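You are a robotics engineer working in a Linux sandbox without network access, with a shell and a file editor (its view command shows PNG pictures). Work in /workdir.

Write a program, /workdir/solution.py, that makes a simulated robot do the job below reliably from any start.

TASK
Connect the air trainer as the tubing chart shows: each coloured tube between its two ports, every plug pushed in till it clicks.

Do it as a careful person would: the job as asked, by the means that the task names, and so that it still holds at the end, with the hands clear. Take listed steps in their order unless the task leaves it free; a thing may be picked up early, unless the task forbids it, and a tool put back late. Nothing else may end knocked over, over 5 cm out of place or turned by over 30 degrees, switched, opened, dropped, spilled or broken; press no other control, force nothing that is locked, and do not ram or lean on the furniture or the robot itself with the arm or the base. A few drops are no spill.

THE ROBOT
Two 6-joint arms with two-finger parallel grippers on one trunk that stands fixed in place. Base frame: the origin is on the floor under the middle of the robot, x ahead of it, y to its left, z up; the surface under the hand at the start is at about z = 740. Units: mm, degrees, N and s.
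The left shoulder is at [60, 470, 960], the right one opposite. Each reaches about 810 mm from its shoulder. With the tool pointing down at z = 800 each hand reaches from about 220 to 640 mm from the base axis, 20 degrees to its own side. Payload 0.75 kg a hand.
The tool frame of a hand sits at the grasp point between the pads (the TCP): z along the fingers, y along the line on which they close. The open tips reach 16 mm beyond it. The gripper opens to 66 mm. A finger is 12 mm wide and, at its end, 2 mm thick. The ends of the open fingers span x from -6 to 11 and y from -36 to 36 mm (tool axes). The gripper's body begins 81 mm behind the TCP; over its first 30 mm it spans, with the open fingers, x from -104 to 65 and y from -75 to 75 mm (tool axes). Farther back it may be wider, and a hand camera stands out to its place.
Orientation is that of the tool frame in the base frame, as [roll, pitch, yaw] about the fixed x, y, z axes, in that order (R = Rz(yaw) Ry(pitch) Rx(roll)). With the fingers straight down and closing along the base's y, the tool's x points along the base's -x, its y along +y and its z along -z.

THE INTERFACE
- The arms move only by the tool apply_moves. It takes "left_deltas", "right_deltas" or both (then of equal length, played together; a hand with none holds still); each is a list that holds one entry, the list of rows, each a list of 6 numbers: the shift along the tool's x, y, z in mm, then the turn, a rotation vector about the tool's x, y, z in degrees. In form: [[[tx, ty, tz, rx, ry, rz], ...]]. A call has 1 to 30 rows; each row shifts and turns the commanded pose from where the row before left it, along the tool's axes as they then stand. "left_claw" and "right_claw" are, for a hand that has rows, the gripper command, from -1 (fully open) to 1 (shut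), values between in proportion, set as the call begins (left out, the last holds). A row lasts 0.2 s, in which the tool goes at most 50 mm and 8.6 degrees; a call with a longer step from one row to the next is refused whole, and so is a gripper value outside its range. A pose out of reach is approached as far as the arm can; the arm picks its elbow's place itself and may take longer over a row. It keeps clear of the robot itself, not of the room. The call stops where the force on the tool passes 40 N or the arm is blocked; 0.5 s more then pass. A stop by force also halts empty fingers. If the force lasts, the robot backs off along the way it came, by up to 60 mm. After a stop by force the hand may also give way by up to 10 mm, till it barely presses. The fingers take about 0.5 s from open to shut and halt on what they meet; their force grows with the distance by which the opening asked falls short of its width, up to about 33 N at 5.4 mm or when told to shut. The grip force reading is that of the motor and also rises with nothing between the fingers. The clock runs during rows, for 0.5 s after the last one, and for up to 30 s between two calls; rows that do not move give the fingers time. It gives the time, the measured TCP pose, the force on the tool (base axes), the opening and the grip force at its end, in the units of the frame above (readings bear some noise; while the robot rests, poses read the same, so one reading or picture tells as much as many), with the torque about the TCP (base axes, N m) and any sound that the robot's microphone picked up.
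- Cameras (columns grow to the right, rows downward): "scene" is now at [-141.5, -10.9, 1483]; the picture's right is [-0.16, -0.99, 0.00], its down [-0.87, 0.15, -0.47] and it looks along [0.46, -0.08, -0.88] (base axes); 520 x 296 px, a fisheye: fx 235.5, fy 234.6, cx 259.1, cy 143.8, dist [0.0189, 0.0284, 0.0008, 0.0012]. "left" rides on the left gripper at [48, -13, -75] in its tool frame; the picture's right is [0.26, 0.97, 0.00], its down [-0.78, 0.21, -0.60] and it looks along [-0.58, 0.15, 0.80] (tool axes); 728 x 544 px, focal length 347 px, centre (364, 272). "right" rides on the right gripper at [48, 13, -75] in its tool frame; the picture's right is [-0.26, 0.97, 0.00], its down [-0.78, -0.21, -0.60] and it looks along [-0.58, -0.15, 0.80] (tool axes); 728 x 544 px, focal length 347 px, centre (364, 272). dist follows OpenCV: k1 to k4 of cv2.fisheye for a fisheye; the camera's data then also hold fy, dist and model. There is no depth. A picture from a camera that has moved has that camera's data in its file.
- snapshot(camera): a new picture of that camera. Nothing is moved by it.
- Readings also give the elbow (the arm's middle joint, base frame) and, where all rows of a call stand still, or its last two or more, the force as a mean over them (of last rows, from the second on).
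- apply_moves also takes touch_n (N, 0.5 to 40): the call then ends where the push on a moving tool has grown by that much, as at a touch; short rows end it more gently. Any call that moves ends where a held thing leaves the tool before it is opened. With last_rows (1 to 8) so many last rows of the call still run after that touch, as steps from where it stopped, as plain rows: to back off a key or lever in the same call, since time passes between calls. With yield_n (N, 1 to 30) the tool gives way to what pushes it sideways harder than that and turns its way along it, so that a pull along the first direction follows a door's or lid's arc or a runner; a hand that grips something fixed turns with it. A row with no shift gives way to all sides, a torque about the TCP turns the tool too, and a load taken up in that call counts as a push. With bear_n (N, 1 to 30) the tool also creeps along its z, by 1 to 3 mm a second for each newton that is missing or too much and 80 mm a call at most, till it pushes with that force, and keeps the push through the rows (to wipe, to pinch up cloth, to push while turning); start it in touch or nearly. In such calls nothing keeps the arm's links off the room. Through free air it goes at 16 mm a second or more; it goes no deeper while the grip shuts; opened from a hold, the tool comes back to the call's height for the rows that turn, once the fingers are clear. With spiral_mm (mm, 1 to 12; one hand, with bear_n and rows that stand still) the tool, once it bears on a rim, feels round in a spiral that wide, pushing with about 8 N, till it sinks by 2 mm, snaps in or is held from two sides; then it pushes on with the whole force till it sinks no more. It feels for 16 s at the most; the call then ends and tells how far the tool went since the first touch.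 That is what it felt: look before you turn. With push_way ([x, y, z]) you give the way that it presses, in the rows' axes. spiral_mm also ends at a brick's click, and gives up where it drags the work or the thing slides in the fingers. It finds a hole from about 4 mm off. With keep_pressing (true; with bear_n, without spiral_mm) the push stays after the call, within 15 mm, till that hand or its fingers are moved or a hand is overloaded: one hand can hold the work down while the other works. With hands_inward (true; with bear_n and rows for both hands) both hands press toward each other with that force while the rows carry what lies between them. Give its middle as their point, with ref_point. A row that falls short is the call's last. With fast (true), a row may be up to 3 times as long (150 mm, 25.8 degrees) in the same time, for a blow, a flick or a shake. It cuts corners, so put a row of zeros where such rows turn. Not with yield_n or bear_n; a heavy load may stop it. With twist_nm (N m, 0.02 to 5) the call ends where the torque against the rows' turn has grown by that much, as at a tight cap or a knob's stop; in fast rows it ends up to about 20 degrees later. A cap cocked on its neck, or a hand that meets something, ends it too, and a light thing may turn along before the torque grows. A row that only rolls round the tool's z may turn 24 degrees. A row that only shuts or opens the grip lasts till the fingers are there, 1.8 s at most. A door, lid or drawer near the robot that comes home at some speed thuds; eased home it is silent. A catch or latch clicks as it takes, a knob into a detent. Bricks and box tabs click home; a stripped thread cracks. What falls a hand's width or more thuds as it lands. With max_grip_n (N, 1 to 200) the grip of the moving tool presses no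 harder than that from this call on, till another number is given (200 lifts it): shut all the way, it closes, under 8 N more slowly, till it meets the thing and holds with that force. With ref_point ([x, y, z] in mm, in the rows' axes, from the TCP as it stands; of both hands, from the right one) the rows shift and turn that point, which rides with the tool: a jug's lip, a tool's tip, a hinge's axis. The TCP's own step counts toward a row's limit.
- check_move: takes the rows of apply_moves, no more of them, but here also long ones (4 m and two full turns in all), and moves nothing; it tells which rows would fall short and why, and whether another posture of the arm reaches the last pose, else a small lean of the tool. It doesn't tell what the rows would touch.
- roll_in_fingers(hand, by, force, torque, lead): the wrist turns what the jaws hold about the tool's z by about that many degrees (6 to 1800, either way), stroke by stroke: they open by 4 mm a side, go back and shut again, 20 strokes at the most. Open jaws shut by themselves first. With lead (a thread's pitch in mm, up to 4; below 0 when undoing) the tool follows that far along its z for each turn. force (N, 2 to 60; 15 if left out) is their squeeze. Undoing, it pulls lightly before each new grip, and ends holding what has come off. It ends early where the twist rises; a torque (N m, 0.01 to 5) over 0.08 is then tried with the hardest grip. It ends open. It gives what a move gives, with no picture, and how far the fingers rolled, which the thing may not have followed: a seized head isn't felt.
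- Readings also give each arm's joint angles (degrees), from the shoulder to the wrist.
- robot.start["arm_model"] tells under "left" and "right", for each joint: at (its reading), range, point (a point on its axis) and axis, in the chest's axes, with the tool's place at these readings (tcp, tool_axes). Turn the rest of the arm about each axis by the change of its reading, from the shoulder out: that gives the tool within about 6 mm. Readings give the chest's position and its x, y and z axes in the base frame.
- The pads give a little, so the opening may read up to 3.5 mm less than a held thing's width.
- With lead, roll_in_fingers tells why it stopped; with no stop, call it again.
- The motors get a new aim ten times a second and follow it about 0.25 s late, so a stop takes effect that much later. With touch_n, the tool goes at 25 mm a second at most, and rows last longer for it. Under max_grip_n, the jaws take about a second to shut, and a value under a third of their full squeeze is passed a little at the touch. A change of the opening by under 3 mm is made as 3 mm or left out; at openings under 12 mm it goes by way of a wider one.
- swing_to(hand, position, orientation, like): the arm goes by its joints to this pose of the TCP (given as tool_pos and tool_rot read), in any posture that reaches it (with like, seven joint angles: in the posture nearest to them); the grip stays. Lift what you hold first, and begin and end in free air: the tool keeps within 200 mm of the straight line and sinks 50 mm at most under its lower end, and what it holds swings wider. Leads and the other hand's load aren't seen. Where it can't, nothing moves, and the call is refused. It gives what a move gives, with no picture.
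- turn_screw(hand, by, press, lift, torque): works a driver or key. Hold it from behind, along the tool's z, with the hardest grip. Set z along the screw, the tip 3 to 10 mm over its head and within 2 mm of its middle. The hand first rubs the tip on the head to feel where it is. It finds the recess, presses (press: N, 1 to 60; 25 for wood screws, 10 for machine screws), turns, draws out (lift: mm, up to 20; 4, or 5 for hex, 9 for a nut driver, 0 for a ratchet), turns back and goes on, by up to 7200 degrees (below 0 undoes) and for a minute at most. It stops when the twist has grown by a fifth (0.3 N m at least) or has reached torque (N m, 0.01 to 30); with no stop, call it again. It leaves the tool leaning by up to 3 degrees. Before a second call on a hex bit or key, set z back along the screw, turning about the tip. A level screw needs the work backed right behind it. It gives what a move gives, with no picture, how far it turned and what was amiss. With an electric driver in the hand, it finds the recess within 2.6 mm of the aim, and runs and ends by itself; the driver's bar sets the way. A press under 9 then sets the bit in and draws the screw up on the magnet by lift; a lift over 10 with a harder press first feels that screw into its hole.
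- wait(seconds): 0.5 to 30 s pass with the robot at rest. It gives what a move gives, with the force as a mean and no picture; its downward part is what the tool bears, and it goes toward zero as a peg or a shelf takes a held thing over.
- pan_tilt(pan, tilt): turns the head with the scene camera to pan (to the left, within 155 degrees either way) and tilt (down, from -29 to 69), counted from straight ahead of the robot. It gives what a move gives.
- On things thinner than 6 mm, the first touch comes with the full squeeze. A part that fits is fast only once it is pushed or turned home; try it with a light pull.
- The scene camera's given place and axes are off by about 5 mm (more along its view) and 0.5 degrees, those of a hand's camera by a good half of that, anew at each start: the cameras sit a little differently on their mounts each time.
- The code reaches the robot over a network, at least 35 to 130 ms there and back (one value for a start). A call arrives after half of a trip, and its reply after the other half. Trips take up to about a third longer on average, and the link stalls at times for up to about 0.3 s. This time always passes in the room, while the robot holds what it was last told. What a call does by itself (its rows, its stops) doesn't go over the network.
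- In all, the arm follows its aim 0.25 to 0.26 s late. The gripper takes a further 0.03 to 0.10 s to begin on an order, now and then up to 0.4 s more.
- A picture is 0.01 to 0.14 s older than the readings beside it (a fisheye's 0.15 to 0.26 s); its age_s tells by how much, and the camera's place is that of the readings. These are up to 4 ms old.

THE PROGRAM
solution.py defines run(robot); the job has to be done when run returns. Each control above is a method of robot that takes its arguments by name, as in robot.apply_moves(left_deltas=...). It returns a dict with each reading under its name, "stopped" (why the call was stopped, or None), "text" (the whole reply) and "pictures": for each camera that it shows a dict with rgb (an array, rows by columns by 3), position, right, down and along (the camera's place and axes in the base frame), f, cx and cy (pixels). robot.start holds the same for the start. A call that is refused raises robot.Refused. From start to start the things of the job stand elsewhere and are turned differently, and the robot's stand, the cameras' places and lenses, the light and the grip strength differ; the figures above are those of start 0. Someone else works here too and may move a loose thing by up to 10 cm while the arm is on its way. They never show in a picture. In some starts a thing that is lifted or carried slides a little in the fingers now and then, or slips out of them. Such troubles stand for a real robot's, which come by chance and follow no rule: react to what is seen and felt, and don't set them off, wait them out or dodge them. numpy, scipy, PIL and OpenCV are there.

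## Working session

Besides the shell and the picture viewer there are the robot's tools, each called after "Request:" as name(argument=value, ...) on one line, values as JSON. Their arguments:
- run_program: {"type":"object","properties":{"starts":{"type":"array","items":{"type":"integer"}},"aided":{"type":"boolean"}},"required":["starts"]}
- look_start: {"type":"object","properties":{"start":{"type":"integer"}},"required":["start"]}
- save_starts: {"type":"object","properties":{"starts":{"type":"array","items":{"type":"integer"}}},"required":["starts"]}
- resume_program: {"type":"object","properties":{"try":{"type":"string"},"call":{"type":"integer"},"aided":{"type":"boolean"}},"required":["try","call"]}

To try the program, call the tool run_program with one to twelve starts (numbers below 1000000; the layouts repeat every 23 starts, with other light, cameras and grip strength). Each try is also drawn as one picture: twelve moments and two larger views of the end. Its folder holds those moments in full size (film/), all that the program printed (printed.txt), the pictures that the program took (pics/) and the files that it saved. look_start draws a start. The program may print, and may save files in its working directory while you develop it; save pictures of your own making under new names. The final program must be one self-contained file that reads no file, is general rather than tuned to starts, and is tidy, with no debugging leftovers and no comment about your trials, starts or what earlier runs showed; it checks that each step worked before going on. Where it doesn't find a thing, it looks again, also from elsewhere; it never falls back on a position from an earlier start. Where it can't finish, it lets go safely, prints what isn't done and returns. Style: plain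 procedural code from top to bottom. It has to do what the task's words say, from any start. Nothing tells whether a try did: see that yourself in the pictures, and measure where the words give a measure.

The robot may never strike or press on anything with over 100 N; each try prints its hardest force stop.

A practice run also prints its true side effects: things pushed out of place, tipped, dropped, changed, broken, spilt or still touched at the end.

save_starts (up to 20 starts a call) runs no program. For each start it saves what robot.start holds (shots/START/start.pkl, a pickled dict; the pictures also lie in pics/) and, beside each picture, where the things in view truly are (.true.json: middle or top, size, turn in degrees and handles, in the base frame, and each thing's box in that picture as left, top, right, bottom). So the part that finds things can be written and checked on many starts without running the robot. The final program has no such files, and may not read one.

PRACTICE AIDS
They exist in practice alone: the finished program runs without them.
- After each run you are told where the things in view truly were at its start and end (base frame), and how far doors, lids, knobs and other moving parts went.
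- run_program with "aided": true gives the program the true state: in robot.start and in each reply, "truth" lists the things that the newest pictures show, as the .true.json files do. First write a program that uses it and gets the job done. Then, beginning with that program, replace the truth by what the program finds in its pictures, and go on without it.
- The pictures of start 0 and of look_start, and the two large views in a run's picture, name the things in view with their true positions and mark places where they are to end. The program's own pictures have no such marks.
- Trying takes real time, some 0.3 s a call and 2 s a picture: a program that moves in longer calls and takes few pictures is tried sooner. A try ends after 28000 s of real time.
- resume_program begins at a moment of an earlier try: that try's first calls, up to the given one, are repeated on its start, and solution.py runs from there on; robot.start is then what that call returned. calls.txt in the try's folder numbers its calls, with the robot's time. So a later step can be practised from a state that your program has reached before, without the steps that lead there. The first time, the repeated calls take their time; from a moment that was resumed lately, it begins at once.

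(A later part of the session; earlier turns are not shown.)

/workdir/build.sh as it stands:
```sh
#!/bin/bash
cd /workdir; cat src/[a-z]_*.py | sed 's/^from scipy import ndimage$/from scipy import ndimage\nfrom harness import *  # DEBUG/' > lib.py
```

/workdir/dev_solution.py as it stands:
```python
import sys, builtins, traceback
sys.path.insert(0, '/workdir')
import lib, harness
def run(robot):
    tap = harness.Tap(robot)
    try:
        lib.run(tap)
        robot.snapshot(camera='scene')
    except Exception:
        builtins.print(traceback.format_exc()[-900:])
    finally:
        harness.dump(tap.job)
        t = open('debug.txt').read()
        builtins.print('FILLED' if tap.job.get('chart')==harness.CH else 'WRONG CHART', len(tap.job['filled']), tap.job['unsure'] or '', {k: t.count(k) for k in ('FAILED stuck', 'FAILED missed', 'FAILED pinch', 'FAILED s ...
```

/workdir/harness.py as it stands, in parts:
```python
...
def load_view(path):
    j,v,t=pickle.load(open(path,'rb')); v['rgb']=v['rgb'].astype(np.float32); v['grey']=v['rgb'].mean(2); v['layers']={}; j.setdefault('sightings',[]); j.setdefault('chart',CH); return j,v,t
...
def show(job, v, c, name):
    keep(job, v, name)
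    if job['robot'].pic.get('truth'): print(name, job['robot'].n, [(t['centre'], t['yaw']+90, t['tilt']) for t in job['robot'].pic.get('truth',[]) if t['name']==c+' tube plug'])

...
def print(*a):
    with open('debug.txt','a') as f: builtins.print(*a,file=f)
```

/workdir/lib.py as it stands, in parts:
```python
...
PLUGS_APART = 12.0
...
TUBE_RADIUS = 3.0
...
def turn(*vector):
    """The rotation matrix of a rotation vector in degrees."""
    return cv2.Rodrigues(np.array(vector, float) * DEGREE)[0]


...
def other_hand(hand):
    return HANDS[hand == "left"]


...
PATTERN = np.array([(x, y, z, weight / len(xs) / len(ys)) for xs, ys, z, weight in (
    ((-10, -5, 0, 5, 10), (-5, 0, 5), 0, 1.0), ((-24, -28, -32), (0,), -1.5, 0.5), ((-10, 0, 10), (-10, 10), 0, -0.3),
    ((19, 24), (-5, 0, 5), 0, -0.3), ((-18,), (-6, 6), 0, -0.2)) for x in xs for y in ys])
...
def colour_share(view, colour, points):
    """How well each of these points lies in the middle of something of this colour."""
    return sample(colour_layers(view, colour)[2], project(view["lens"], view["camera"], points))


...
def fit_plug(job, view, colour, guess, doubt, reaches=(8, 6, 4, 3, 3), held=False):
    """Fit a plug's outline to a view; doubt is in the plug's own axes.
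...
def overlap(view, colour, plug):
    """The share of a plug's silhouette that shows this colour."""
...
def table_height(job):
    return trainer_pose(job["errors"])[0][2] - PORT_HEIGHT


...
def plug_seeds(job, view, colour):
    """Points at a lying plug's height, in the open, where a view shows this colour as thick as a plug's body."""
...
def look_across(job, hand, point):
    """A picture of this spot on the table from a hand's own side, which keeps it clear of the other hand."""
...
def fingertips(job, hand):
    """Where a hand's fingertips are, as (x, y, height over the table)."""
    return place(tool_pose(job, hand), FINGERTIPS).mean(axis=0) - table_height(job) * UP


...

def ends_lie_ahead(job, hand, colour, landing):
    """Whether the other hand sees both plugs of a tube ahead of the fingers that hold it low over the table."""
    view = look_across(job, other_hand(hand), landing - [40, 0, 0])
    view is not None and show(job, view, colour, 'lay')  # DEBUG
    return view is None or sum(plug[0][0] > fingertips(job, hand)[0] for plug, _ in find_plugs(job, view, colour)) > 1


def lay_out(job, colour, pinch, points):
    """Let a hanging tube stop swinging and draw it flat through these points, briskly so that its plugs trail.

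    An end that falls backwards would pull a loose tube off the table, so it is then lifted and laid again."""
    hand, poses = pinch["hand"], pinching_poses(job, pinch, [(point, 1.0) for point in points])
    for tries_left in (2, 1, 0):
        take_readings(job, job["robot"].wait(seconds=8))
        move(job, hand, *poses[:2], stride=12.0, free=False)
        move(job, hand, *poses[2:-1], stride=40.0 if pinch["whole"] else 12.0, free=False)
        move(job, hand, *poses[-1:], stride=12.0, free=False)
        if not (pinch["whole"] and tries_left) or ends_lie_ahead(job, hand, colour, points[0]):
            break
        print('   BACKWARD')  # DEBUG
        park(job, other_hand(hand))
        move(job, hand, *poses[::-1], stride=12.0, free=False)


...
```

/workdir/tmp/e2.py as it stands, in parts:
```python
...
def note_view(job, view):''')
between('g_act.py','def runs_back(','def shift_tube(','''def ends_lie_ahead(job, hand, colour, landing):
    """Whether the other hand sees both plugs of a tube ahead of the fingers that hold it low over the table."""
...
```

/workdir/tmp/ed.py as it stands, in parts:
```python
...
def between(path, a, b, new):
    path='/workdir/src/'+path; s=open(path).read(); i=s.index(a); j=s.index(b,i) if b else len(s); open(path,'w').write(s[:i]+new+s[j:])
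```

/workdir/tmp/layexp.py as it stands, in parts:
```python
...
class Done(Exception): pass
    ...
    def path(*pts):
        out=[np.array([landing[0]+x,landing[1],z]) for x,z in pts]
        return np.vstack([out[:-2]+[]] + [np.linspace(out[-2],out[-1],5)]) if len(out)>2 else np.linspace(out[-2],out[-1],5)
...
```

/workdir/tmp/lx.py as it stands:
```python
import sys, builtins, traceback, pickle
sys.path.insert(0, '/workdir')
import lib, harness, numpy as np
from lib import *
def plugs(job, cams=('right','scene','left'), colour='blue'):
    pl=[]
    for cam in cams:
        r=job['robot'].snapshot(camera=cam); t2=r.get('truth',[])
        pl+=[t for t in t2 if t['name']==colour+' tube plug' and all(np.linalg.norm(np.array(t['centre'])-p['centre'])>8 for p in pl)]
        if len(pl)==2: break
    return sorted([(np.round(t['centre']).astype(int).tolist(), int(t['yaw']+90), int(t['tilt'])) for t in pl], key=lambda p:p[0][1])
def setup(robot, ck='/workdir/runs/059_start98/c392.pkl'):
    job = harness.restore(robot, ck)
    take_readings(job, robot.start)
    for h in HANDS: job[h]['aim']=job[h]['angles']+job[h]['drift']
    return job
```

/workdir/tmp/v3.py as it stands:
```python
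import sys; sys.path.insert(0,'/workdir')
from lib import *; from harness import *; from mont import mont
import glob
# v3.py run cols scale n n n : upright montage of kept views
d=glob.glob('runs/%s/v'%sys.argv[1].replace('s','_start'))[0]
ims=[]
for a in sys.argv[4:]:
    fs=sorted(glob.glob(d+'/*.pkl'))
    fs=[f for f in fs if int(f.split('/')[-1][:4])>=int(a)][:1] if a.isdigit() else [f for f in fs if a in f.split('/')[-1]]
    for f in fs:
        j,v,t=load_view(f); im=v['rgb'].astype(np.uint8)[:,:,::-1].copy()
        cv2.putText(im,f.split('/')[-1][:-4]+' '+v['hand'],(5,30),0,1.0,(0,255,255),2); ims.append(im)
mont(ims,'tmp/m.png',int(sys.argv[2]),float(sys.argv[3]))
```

View /workdir/tmp/m.png

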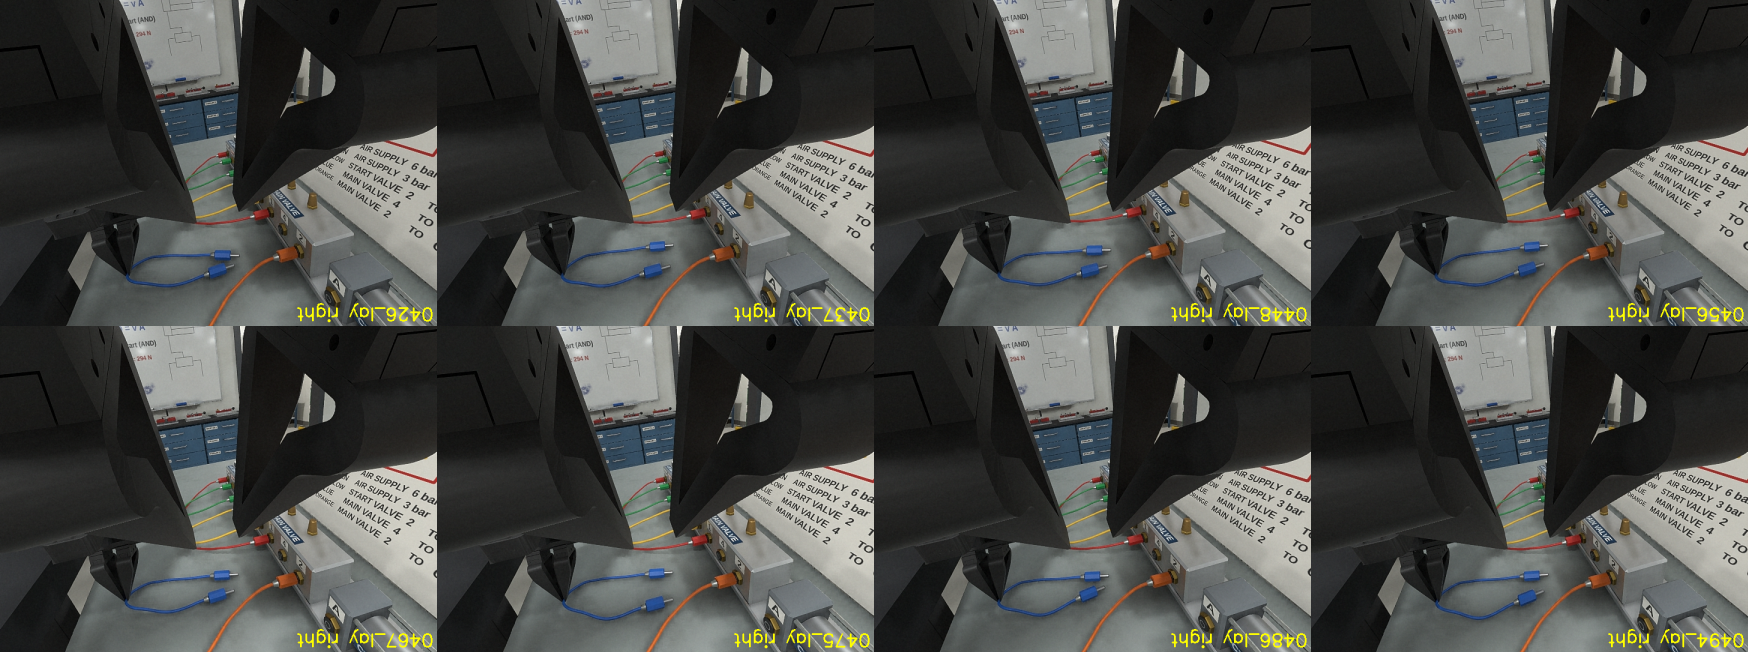

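```bash
cd /workdir && cat > tmp/pb2.py <<'E'
import sys; sys.path.insert(0,'/workdir')
from lib import *; from harness import *
import glob, builtins
P=builtins.print
for n in ('0448','0467','0486','0456'):
    job,view,t=load_view('runs/073_start98/v/%s_lay.pkl'%n); colour='blue'
    seeds = plug_seeds(job, view, colour)
    turns = [turn(0, 0, heading) for heading in range(0, 360, 10)]
    fits = np.stack([colour_share(view, colour, seeds[:, None] + PATTERN[:, :3] @ each.T) @ PATTERN[:, 3] for each in turns], axis=1)
    P(n,len(seeds))
    for _ in range(6):
        seed, heading = np.unravel_index(fits.argmax(), fits.shape)
        f=fits[seed, heading]
        if f<0.4: break
        fits[np.linalg.norm(seeds - seeds[seed], axis=1) < PLUGS_APART] = 0
        plug, match, visible = fit_plug(job, view, colour, (seeds[seed], turns[heading]), (6, 6, 3, 5, 6, 20))
        P('  ',seeds[seed],heading*10,round(f,2),plug[0],round(match,2),round(visible,2),round(overlap(view,colour,plug),2))
E
python3 tmp/pb2.py
```

```text
0448 252
   [ 406.5 -154.5  747. ] 0 1.17 [ 406.5 -155.4  747.8] 1.0 1.0 1.0
   [ 426. -123.  747.] 70 1.14 [ 425.5 -127.8  745.9] 0.42 0.86 0.62
   [ 414. -120.  747.] 90 1.05 [ 416.  -124.6  745.9] 0.42 0.86 0.62
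   [ 396.  -160.5  747. ] 350 0.64 [ 400.2 -155.5  748.1] 0.47 1.0 0.78
0467 254
   [ 408.  -151.5  747. ] 0 1.17 [ 408.1 -150.1  747.5] 1.0 0.85 1.0
   [ 427.5 -117.   747. ] 70 1.11 [ 428.1 -121.3  746.1] 0.42 0.86 0.61
   [ 415.5 -114.   747. ] 90 1.01 [ 418.3 -118.8  745.9] 0.43 0.85 0.61
   [ 418.5 -145.5  747. ] 250 0.92 [ 414.2 -143.3  747.3] 0.25 0.93 0.65
   [ 397.5 -144.   747. ] 20 0.65 [ 399.7 -149.3  746.2] 0.45 0.85 0.72
0486 259
   [ 421.5 -115.5  747. ] 70 1.15 [ 421.2 -121.7  745.6] 0.46 0.86 0.71
   [ 403.5 -144.   747. ] 10 1.15 [ 404.  -145.9  747.6] 1.0 0.85 1.0
   [ 409.5 -112.5  747. ] 90 1.08 [ 410.9 -118.6  745.6] 0.5 0.86 0.75
   [ 415.5 -148.5  747. ] 260 0.83 [ 409.7 -151.2  746.3] 0.38 0.91 0.6
   [ 394.5 -153.   747. ] 0 0.63 [ 395.4 -147.9  748.4] 0.45 0.85 0.71
0456 243
   [ 406.5 -151.5  747. ] 0 1.18 [ 406.3 -151.2  747.2] 1.0 0.85 1.0
   [ 423.  -109.5  747. ] 350 1.11 [ 423.5 -111.3  747.1] 1.0 0.92 1.0
   [ 430.5 -120.   747. ] 60 0.83 [ 426.5 -119.5  747. ] 0.45 0.85 0.6
   [ 412.5 -115.5  747. ] 90 0.8 [ 416.7 -117.1  746.7] 0.42 0.86 0.59
   [ 417. -144.  747.] 260 0.78 [ 412.  -144.5  746.8] 0.3 0.9 0.65
   [ 396.  -157.5  747. ] 350 0.65 [ 397.7 -152.2  748.1] 0.35 1.0 0.72
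```

```bash
cd /workdir && cat > tmp/e3.py <<'E'
import sys; sys.path.insert(0,'tmp'); from ed import *
between('g_act.py','def ends_lie_ahead(','def lay_out(','''def ends_lie_ahead(job, hand, colour):
    """Whether the other hand sees both ends of a tube run forwards from the fingers that hold it low over the table."""
    under = np.r_[fingertips(job, hand)[:2], table_height(job)]
    view = look_across(job, other_hand(hand), under + [120, 0, 0])
    if view is None:
        return True
    show(job, view, colour, 'lay')  # DEBUG
    lines = [[(x, y, TUBE_RADIUS) for y in range(-140, 141, 2)] for x in range(40, 121, 5)]
    shown = colour_share(view, colour, under + lines) > 0.4
    strands = np.sum(shown[:, 1:] & ~shown[:, :-1], axis=1)
    print('   strands', strands)  # DEBUG
    return np.mean(strands > 1) > 0.3


''')
sub('g_act.py','ends_lie_ahead(job, hand, colour, points[0])','ends_lie_ahead(job, hand, colour)')
E
python3 tmp/e3.py; ./build.sh; cat > solution.py <<'P'
import sys; sys.path.insert(0,'/workdir/tmp')
from lx import *
def run(robot):
    job=setup(robot); job['left']['load']='blue'; job['right']['parked']=True
    try:
        builtins.print(ends_lie_ahead(job,'left','blue'), open('debug.txt').read())
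    except Exception:
        builtins.print(traceback.format_exc()[-900:])
P
cat > tmp/pb.py <<'E'
import sys; sys.path.insert(0,'/workdir')
from lib import *; from harness import *
import glob, builtins
for f in sorted(glob.glob(sys.argv[1]+'/v/*lay*.pkl')):
    job,view,t=load_view(f); hand=other_hand(view['hand']); colour=job[hand]['load']
    under = np.r_[fingertips(job, hand)[:2], table_height(job)]
    lines = [[(x, y, TUBE_RADIUS) for y in range(-140, 141, 2)] for x in range(40, 121, 5)]
    shown = colour_share(view, colour, under + lines) > 0.4
    builtins.print(f[5:16],f[-12:-8],colour,np.sum(shown[:, 1:] & ~shown[:, :-1], axis=1))
E
python3 tmp/pb.py runs/073_start98
```

```text
073_start98 0426 blue [2 2 2 2 2 2 2 2 2 2 2 2 2 2 2 2 1]
073_start98 0437 blue [2 2 2 2 2 2 2 2 2 2 2 2 2 2 2 2 1]
073_start98 0448 blue [2 2 2 2 2 2 2 2 2 2 2 2 2 2 2 2 1]
073_start98 0456 blue [2 2 2 2 2 2 2 2 2 2 2 2 2 2 2 2 1]
073_start98 0467 blue [2 2 2 2 2 2 2 2 2 2 2 2 2 2 2 2 1]
073_start98 0475 blue [2 2 2 2 2 2 2 2 2 2 2 2 2 2 2 1 2]
073_start98 0486 blue [2 2 2 2 2 2 2 2 2 2 2 2 2 2 2 2 1]
073_start98 0494 blue [2 2 2 2 2 2 2 2 2 2 2 2 2 2 2 1 1]
```

Request:
resume_program(try="069_start98", call=423)

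```text
start 98: the program ran to its end; ended at 506 s after 2 calls; force stops 0; side effects: blue link is still touched; picture: runs/074_start98/film.png
truly, at the start (base frame, mm): red link tube middle [297.0, -66.0, 744.0]; red tube plug middle [381.0, 58.0, 748.0], turned -62.0 degrees; red tube plug middle [446.0, -73.0, 747.0], turned -66.0 degrees; green link tube middle [362.0, 51.0, 743.0]; green tube plug middle [424.0, 123.0, 747.0], turned -62.0 degrees; green tube plug middle [457.0, 63.0, 747.0], turned -62.0 degrees; yellow link tube middle [370.0, -334.0, 743.0]; yellow tube plug middle [461.0, -361.0, 747.0], turned -127.0 degrees; yellow tube plug middle [420.0, -415.0, 747.0], turned -127.0 degrees; blue link tube middle [382.0, 180.0, 743.0]; blue tube plug middle [437.0, 263.0, 747.0], turned -54.0 degrees; blue tube plug middle [477.0, 208.0, 747.0], turned -54.0 degrees; orange link tube middle [329.0, -142.0, 744.0]; orange tube plug middle [442.0, -138.0, 748.0], turned -104.0 degrees; orange tube plug middle [421.0, -202.0, 747.0], turned -105.0 degrees; start valve button middle [567.0, 63.0, 830.0], slid to -0.0 (shut 0.0, open 5.0)
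truly, at the end (base frame, mm): red link tube middle [402.0, 67.0, 757.0]; red tube plug middle [509.0, 222.0, 780.0], turned -90.0 degrees; red tube plug middle [509.0, -87.0, 780.0], turned -90.0 degrees; green link tube middle [423.0, 129.0, 765.0]; green tube plug middle [509.0, 168.0, 780.0], turned -90.0 degrees; green tube plug middle [509.0, 88.0, 780.0], turned -90.0 degrees; yellow link tube middle [422.0, -3.0, 770.0]; blue link tube middle [287.0, -126.0, 747.0]; blue tube plug middle [423.0, -119.0, 747.0], turned -110.0 degrees; blue tube plug middle [166.0, -204.0, 728.0], turned 149.0 degrees; orange link tube middle [412.0, -265.0, 761.0]; orange tube plug middle [509.0, -179.0, 780.0], turned -90.0 degrees; orange tube plug middle [509.0, -353.0, 780.0], turned -90.0 degrees; tubing chart middle [759.0, -149.0, 873.0], turned -90.0 degrees
truly, parts that move: start valve button slides from 0 (shut) to 5 (open) mm: -0 at the start, -0 to -0 on the way, -0 at the end
False    strands [1 1 1 1 1 1 1 1 1 1 1 1 1 1 1 1 1]
```

```bash
cd /workdir && python3 tmp/v3.py 074s98 1 1.0 lay; grep -n "shift .* whole" runs/05[09]_start*/debug.txt runs/047*/debug.txt | cut -c1-170; for d in runs/050_start95 runs/059_start69; do grep -B4 "shift .* whole" $d/debug.txt | grep checkpoint; done
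```

```text
runs/050_start86/debug.txt:112:   shift right whole 144 [ 232.4 -225.7  743. ] 131 -41 cost 3.1 to [403.6 152.9 740. ]
runs/050_start86/debug.txt:118:   shift right whole 136 [ 228.4 -219.5  743. ] 111 -21 cost 3.4 to [403.6 152.9 740. ]
runs/050_start86/debug.txt:158:   shift left whole 128 [263.  407.6 743. ] 315 -45 cost 1.9 to [403.6   5.1 740. ]
runs/050_start87/debug.txt:102:   shift left whole 136 [299.9   2.8 743.1] -132 42 cost 0.1 to [443.2 170.4 740.1]
runs/050_start87/debug.txt:139:   shift left whole 136 [312.6 297.6 743.1] 302 -32 cost 0.1 to [428.2   2.6 740.1]
runs/050_start88/debug.txt:128:   shift right whole 136 [ 311.7 -374.8  743.6] 78 12 cost 0.4 to [434.   -8.2 740.6]
runs/050_start88/debug.txt:163:   shift left whole 136 [330.6 139.2 743.6] 303 -33 cost 0.1 to [ 433.9 -135.9  740.6]
runs/050_start89/debug.txt:119:   shift right whole 128 [ 227.5 -187.2  744.1] 39 51 cost 1.9 to [452.8  49.4 741.1]
runs/050_start89/debug.txt:156:   shift left whole 112 [245.5 198.7 744.1] 9 81 cost 2.9 to [437.7 -78.5 741.1]
runs/050_start90/debug.txt:114:   shift right whole 136 [ 346.4 -233.9  743.4] 111 -21 cost 0.1 to [435.9  80.1 740.4]
runs/050_start90/debug.txt:159:   shift left whole 136 [264.6 523.8 743.4] 264 6 cost 1.9 to [436.   52.2 740.4]
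runs/050_start91/debug.txt:192:   shift left whole 128 [324.6 362.8 742.9] 318 -48 cost 0.9 to [439.1   3.8 739.9]
runs/050_start92/debug.txt:110:   shift right whole 112 [ 352.5 -136.9  742.5] 164 -74 cost 2.9 to [447.9  -4.4 739.5]
runs/050_start92/debug.txt:156:   shift left whole 136 [251.2 328.4 742.6] 87 3 cost 1.1 to [ 433.  -132.1  739.6]
runs/050_start92/debug.txt:162:   shift left whole 144 [251.6 335.7 742.6] 260 10 cost 2.3 to [ 433.  -132.1  739.6]
runs/050_start93/debug.txt:37:   shift right whole 112 [268.4 -40.4 742.9] 12 78 cost 2.9 to [ 431.2 -113.4  739.9]
runs/050_start93/debug.txt:43:   shift right whole 136 [ 242.5 -143.1  742.7] 105 -15 cost 1.1 to [ 430.8 -114.1  739.7]
runs/050_start93/debug.txt:110:   shift right whole 136 [ 250.9 -263.4  742.7] -75 -15 cost 1.1 to [446.  148.9 739.7]
runs/050_start93/debug.txt:161:   shift left whole 120 [388.6 279.6 742.7] -147 57 cost 3.1 to [430.9   1.2 739.7]
runs/050_start94/debug.txt:107:   shift right whole 136 [ 264.4 -258.9  743.3] 77 13 cost 0.2 to [444.2  47.3 740.3]
runs/050_start94/debug.txt:142:   shift left whole 128 [228.6 331.6 743.3] 298 -28 cost 2.9 to [429.2 -80.4 740.3]
runs/050_start95/debug.txt:108:   shift right whole 136 [ 275.4 -299.4  743.5] 66 24 cost 0.4 to [502.2 -11.1 740.5]
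runs/050_start95/debug.txt:148:   shift left whole 128 [231.7 198.8 743.5] 322 -52 cost 1.1 to [ 447.1 -139.   740.5]
runs/050_start96/debug.txt:128:   shift right whole 136 [ 315.1 -239.4  743.1] 79 11 cost 0.1 to [447.3  99.6 740.1]
runs/050_start96/debug.txt:170:   shift left whole 136 [273.  429.8 743. ] 285 -15 cost 1.6 to [432.4 -48.3 740. ]
runs/050_start99/debug.txt:100:   shift left whole 136 [345.8 -31.2 742.9] -164 74 cost 1.1 to [449.4  95.6 739.9]
runs/050_start99/debug.txt:138:   shift left whole 112 [201.2 347.6 742.9] 326 -56 cost 8.5 to [434.4 -32.2 739.9]
runs/050_start99/debug.txt:144:   shift right whole 136 [280.1  -0.8 742.9] 12 78 cost 0.1 to [434.4 -52.2 739.9]
runs/059_start100/debug.txt:124:   shift right whole 136 [ 276.2 -227.2  743. ] 121 -31 cost 0.1 to [433.5  76.7 740. ]
runs/059_start100/debug.txt:160:   shift left whole 136 [360.4 611.6 743. ] 255 15 cost 0.1 to [433.5  68.9 740. ]
runs/059_start101/debug.txt:111:   shift right whole 136 [ 305.7 -185.5  743.5] 92 -2 cost 0.1 to [461.4  57.3 740.5]
runs/059_start101/debug.txt:148:   shift left whole 136 [368.8 379.5 743.4] 303 -33 cost 0.1 to [481.4  29.5 740.4]
runs/059_start102/debug.txt:116:   shift right whole 136 [ 301.1 -308.5  742.4] 97 -7 cost 0.1 to [453.2  46.1 739.4]
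runs/059_start102/debug.txt:169:   shift left whole 136 [289.9 360.7 742.4] 274 -4 cost 0.4 to [438.2 -81.9 739.4]
runs/059_start103/debug.txt:108:   shift right whole 136 [ 263.  -206.9  742.9] 59 31 cost 0.1 to [431.3 -20.7 739.9]
runs/059_start103/debug.txt:146:   shift left whole 136 [250.3 423.4 743. ] 268 2 cost 2.6 to [431.5 -28.4 740. ]
runs/059_start104/debug.txt:105:   shift right whole 136 [ 241.5 -347.   743.2] -71 -19 cost 1.9 to [451.4  47.5 740.2]
runs/059_start104/debug.txt:146:   shift left whole 136 [313.5 417.4 743.2] 265 5 cost 0.6 to [436.5 -80.4 740.2]
runs/059_start105/debug.txt:135:   shift right whole 152 [ 223.4 -295.9  742.6] -42 -48 cost 3.4 to [452.8  86.2 739.6]
runs/059_start105/debug.txt:173:   shift left whole 112 [337.8 255.3 742.6] 10 80 cost 2.9 to [438.  -41.8 739.6]
runs/059_start118/debug.txt:113:   shift right whole 136 [ 278.1 -295.6  743.7] 67 23 cost 0.3 to [502.1 -10.5 740.7]
runs/059_start118/debug.txt:155:   shift left whole 128 [232.  200.1 743.7] 312 -42 cost 1.9 to [487.2  61.8 740.7]
runs/059_start118/debug.txt:161:   shift right whole 136 [319.9  67.6 743.7] 79 11 cost 1.1 to [ 487.2 -158.2  740.7]
runs/059_start69/debug.txt:101:   shift right whole 136 [ 421.7 -165.3  742.7] 149 -59 cost 0.1 to [447.8  -5.7 739.7]
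runs/059_start69/debug.txt:139:   shift left whole 136 [251.5 326.4 742.7] 271 -1 cost 0.6 to [412.9 -93.6 739.7]
runs/059_start70/debug.txt:36:   shift right whole 120 [262.4 -41.  742.4] 13 77 cost 1.9 to [ 431.  -114.1  739.4]
runs/059_start70/debug.txt:107:   shift right whole 136 [ 240.1 -234.5  742.5] 97 -7 cost 1.1 to [431.2  29.4 739.5]
runs/059_start70/debug.txt:144:   shift left whole 128 [393.5 282.2 742.5] -153 63 cost 1.0 to [431.1  21.6 739.5]
runs/059_start71/debug.txt:101:   shift right whole 136 [ 263.  -257.3  742.9] 75 15 cost 0.2 to [444.1  48.7 739.9]
runs/059_start71/debug.txt:140:   shift left whole 136 [225.8 340.7 742.9] 288 -18 cost 2.1 to [409.4 -59.3 739.9]
runs/059_start97/debug.txt:102:   shift right whole 136 [ 296.8 -264.   743. ] 95 -5 cost 0.1 to [433.2  25.9 740. ]
runs/059_start97/debug.txt:141:   shift left whole 136 [321.  389.1 742.9] 289 -19 cost 0.4 to [433.2  18.  739.9]
runs/059_start98/debug.txt:126:   shift right whole 136 [ 324.8 -303.1  742.6] 51 39 cost 0.1 to [449.6  -8.5 739.6]
runs/059_start98/debug.txt:180:   shift left whole 136 [345.4 134.  742.6] 329 -59 cost 0.2 to [ 415.1 -115.7  739.6]
runs/047_start74/debug.txt:119:   shift right whole 136 [ 297.3 -264.1  742.9] -89 -1 cost 0.1 to [433.3 145.8 739.9]
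runs/047_start74/debug.txt:160:   shift left whole 136 [322.1 388.3 742.9] 289 -19 cost 0.4 to [433.6  -2.3 739.9]
runs/047_start75/debug.txt:120:   shift right whole 136 [ 326.3 -304.1  742.8] 58 32 cost 0.1 to [449.6  -8.3 739.8]
runs/047_start75/debug.txt:158:   shift left whole 136 [345.  133.8 742.9] 327 -57 cost 0.2 to [ 434.6 -135.8  739.9]
runs/047_start76/debug.txt:103:   shift left whole 136 [345.1 -31.1 742.8] -164 74 cost 1.1 to [448.6  95.6 739.8]
runs/047_start76/debug.txt:144:   shift left whole 112 [197.5 354.6 742.8] 318 -48 cost 12.1 to [433.6 -32.2 739.8]
runs/047_start76/debug.txt:198:   shift right whole 136 [348.9 -10.6 742.7] 29 61 cost 0.1 to [433.5 -52.4 739.7]
runs/047_start76/debug.txt:208:   shift right whole 136 [261.3 -33.3 742.7] 74 16 cost 0.1 to [433.4 -52.4 739.7]
runs/047_start77/debug.txt:109:   shift right whole 136 [ 281.7 -205.3  743.1] -64 -26 cost 0.1 to [432.7  76.9 740.1]
runs/047_start77/debug.txt:149:   shift left whole 136 [361.  611.6 743.1] 255 15 cost 0.1 to [432.6  49.1 740.1]
runs/047_start78/debug.txt:107:   shift right whole 136 [ 305.2 -182.5  743.2] 85 5 cost 0.1 to [480.5  56.8 740.2]
runs/047_start78/debug.txt:145:   shift left whole 136 [368.9 379.2 743.1] 125 -35 cost 0.1 to [480.7  28.8 740.1]
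runs/047_start79/debug.txt:116:   shift right whole 136 [ 301.6 -307.9  742.5] 96 -6 cost 0.1 to [453.7  45.7 739.5]
runs/047_start79/debug.txt:154:   shift left whole 136 [289.5 358.8 742.4] 277 -7 cost 0.4 to [438.7 -82.2 739.4]
runs/047_start80/debug.txt:107:   shift right whole 136 [ 262.4 -205.1  742.5] 55 35 cost 0.1 to [446.  100.1 739.5]
runs/047_start80/debug.txt:157:   shift left whole 136 [248.4 423.4 742.5] 271 -1 cost 2.6 to [431.1 -27.6 739.5]
runs/047_start81/debug.txt:109:   shift right whole 136 [ 239.4 -347.   743.2] -72 -18 cost 2.0 to [450.5  46.3 740.2]
runs/047_start81/debug.txt:147:   shift left whole 136 [313.  416.  743.3] 86 4 cost 0.6 to [435.5 -81.5 740.3]
runs/047_start82/debug.txt:110:   shift right whole 152 [ 222.2 -295.4  742.6] -39 -51 cost 3.4 to [451.8  86.6 739.6]
runs/047_start82/debug.txt:164:   shift left whole 112 [337.6 255.1 742.5] 11 79 cost 2.9 to [436.9 -41.5 739.5]
runs/047_start83/debug.txt:118:   shift right whole 136 [ 314.7 -345.5  744.2] 85 5 cost 0.3 to [453.7  44.  741.2]
runs/047_start83/debug.txt:159:   shift left whole 136 [287.2 309.4 744.3] 291 -21 cost 0.1 to [438.7 -83.9 741.3]
runs/047_start84/debug.txt:106:   shift right whole 136 [ 283.5 -272.6  743.2] 77 13 cost 0.2 to [450.6  47.  740.2]
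runs/047_start84/debug.txt:147:   shift left whole 136 [341.7 377.  743.2] 105 -15 cost 0.1 to [435.5 -80.7 740.2]
runs/047_start84/debug.txt:153:   shift right whole 136 [266.2 -86.5 743.2] 84 6 cost 0.1 to [ 435.5 -100.6  740.2]
runs/047_start85/debug.txt:113:   shift right whole 120 [ 227.9 -169.6  743.7] 34 56 cost 2.1 to [444.7 102.9 740.7]
runs/047_start85/debug.txt:150:   shift left whole 136 [267.8 371.8 743.6] 302 -32 cost 0.6 to [429.5 -45.  740.6]
checkpoint c249 at call 249
checkpoint c348 at call 348
checkpoint c249 at call 249
checkpoint c343 at call 343
```

View /workdir/tmp/m.png

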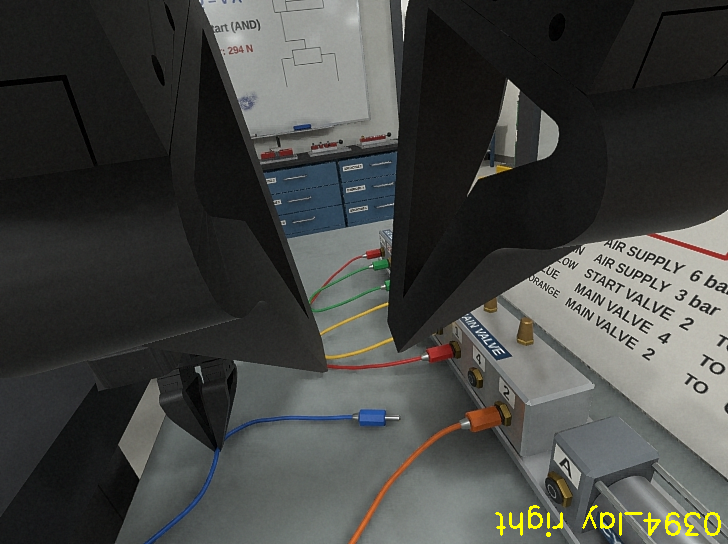

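```bash
cd /workdir && cp dev_solution.py solution.py
```

```text
(no output)
```

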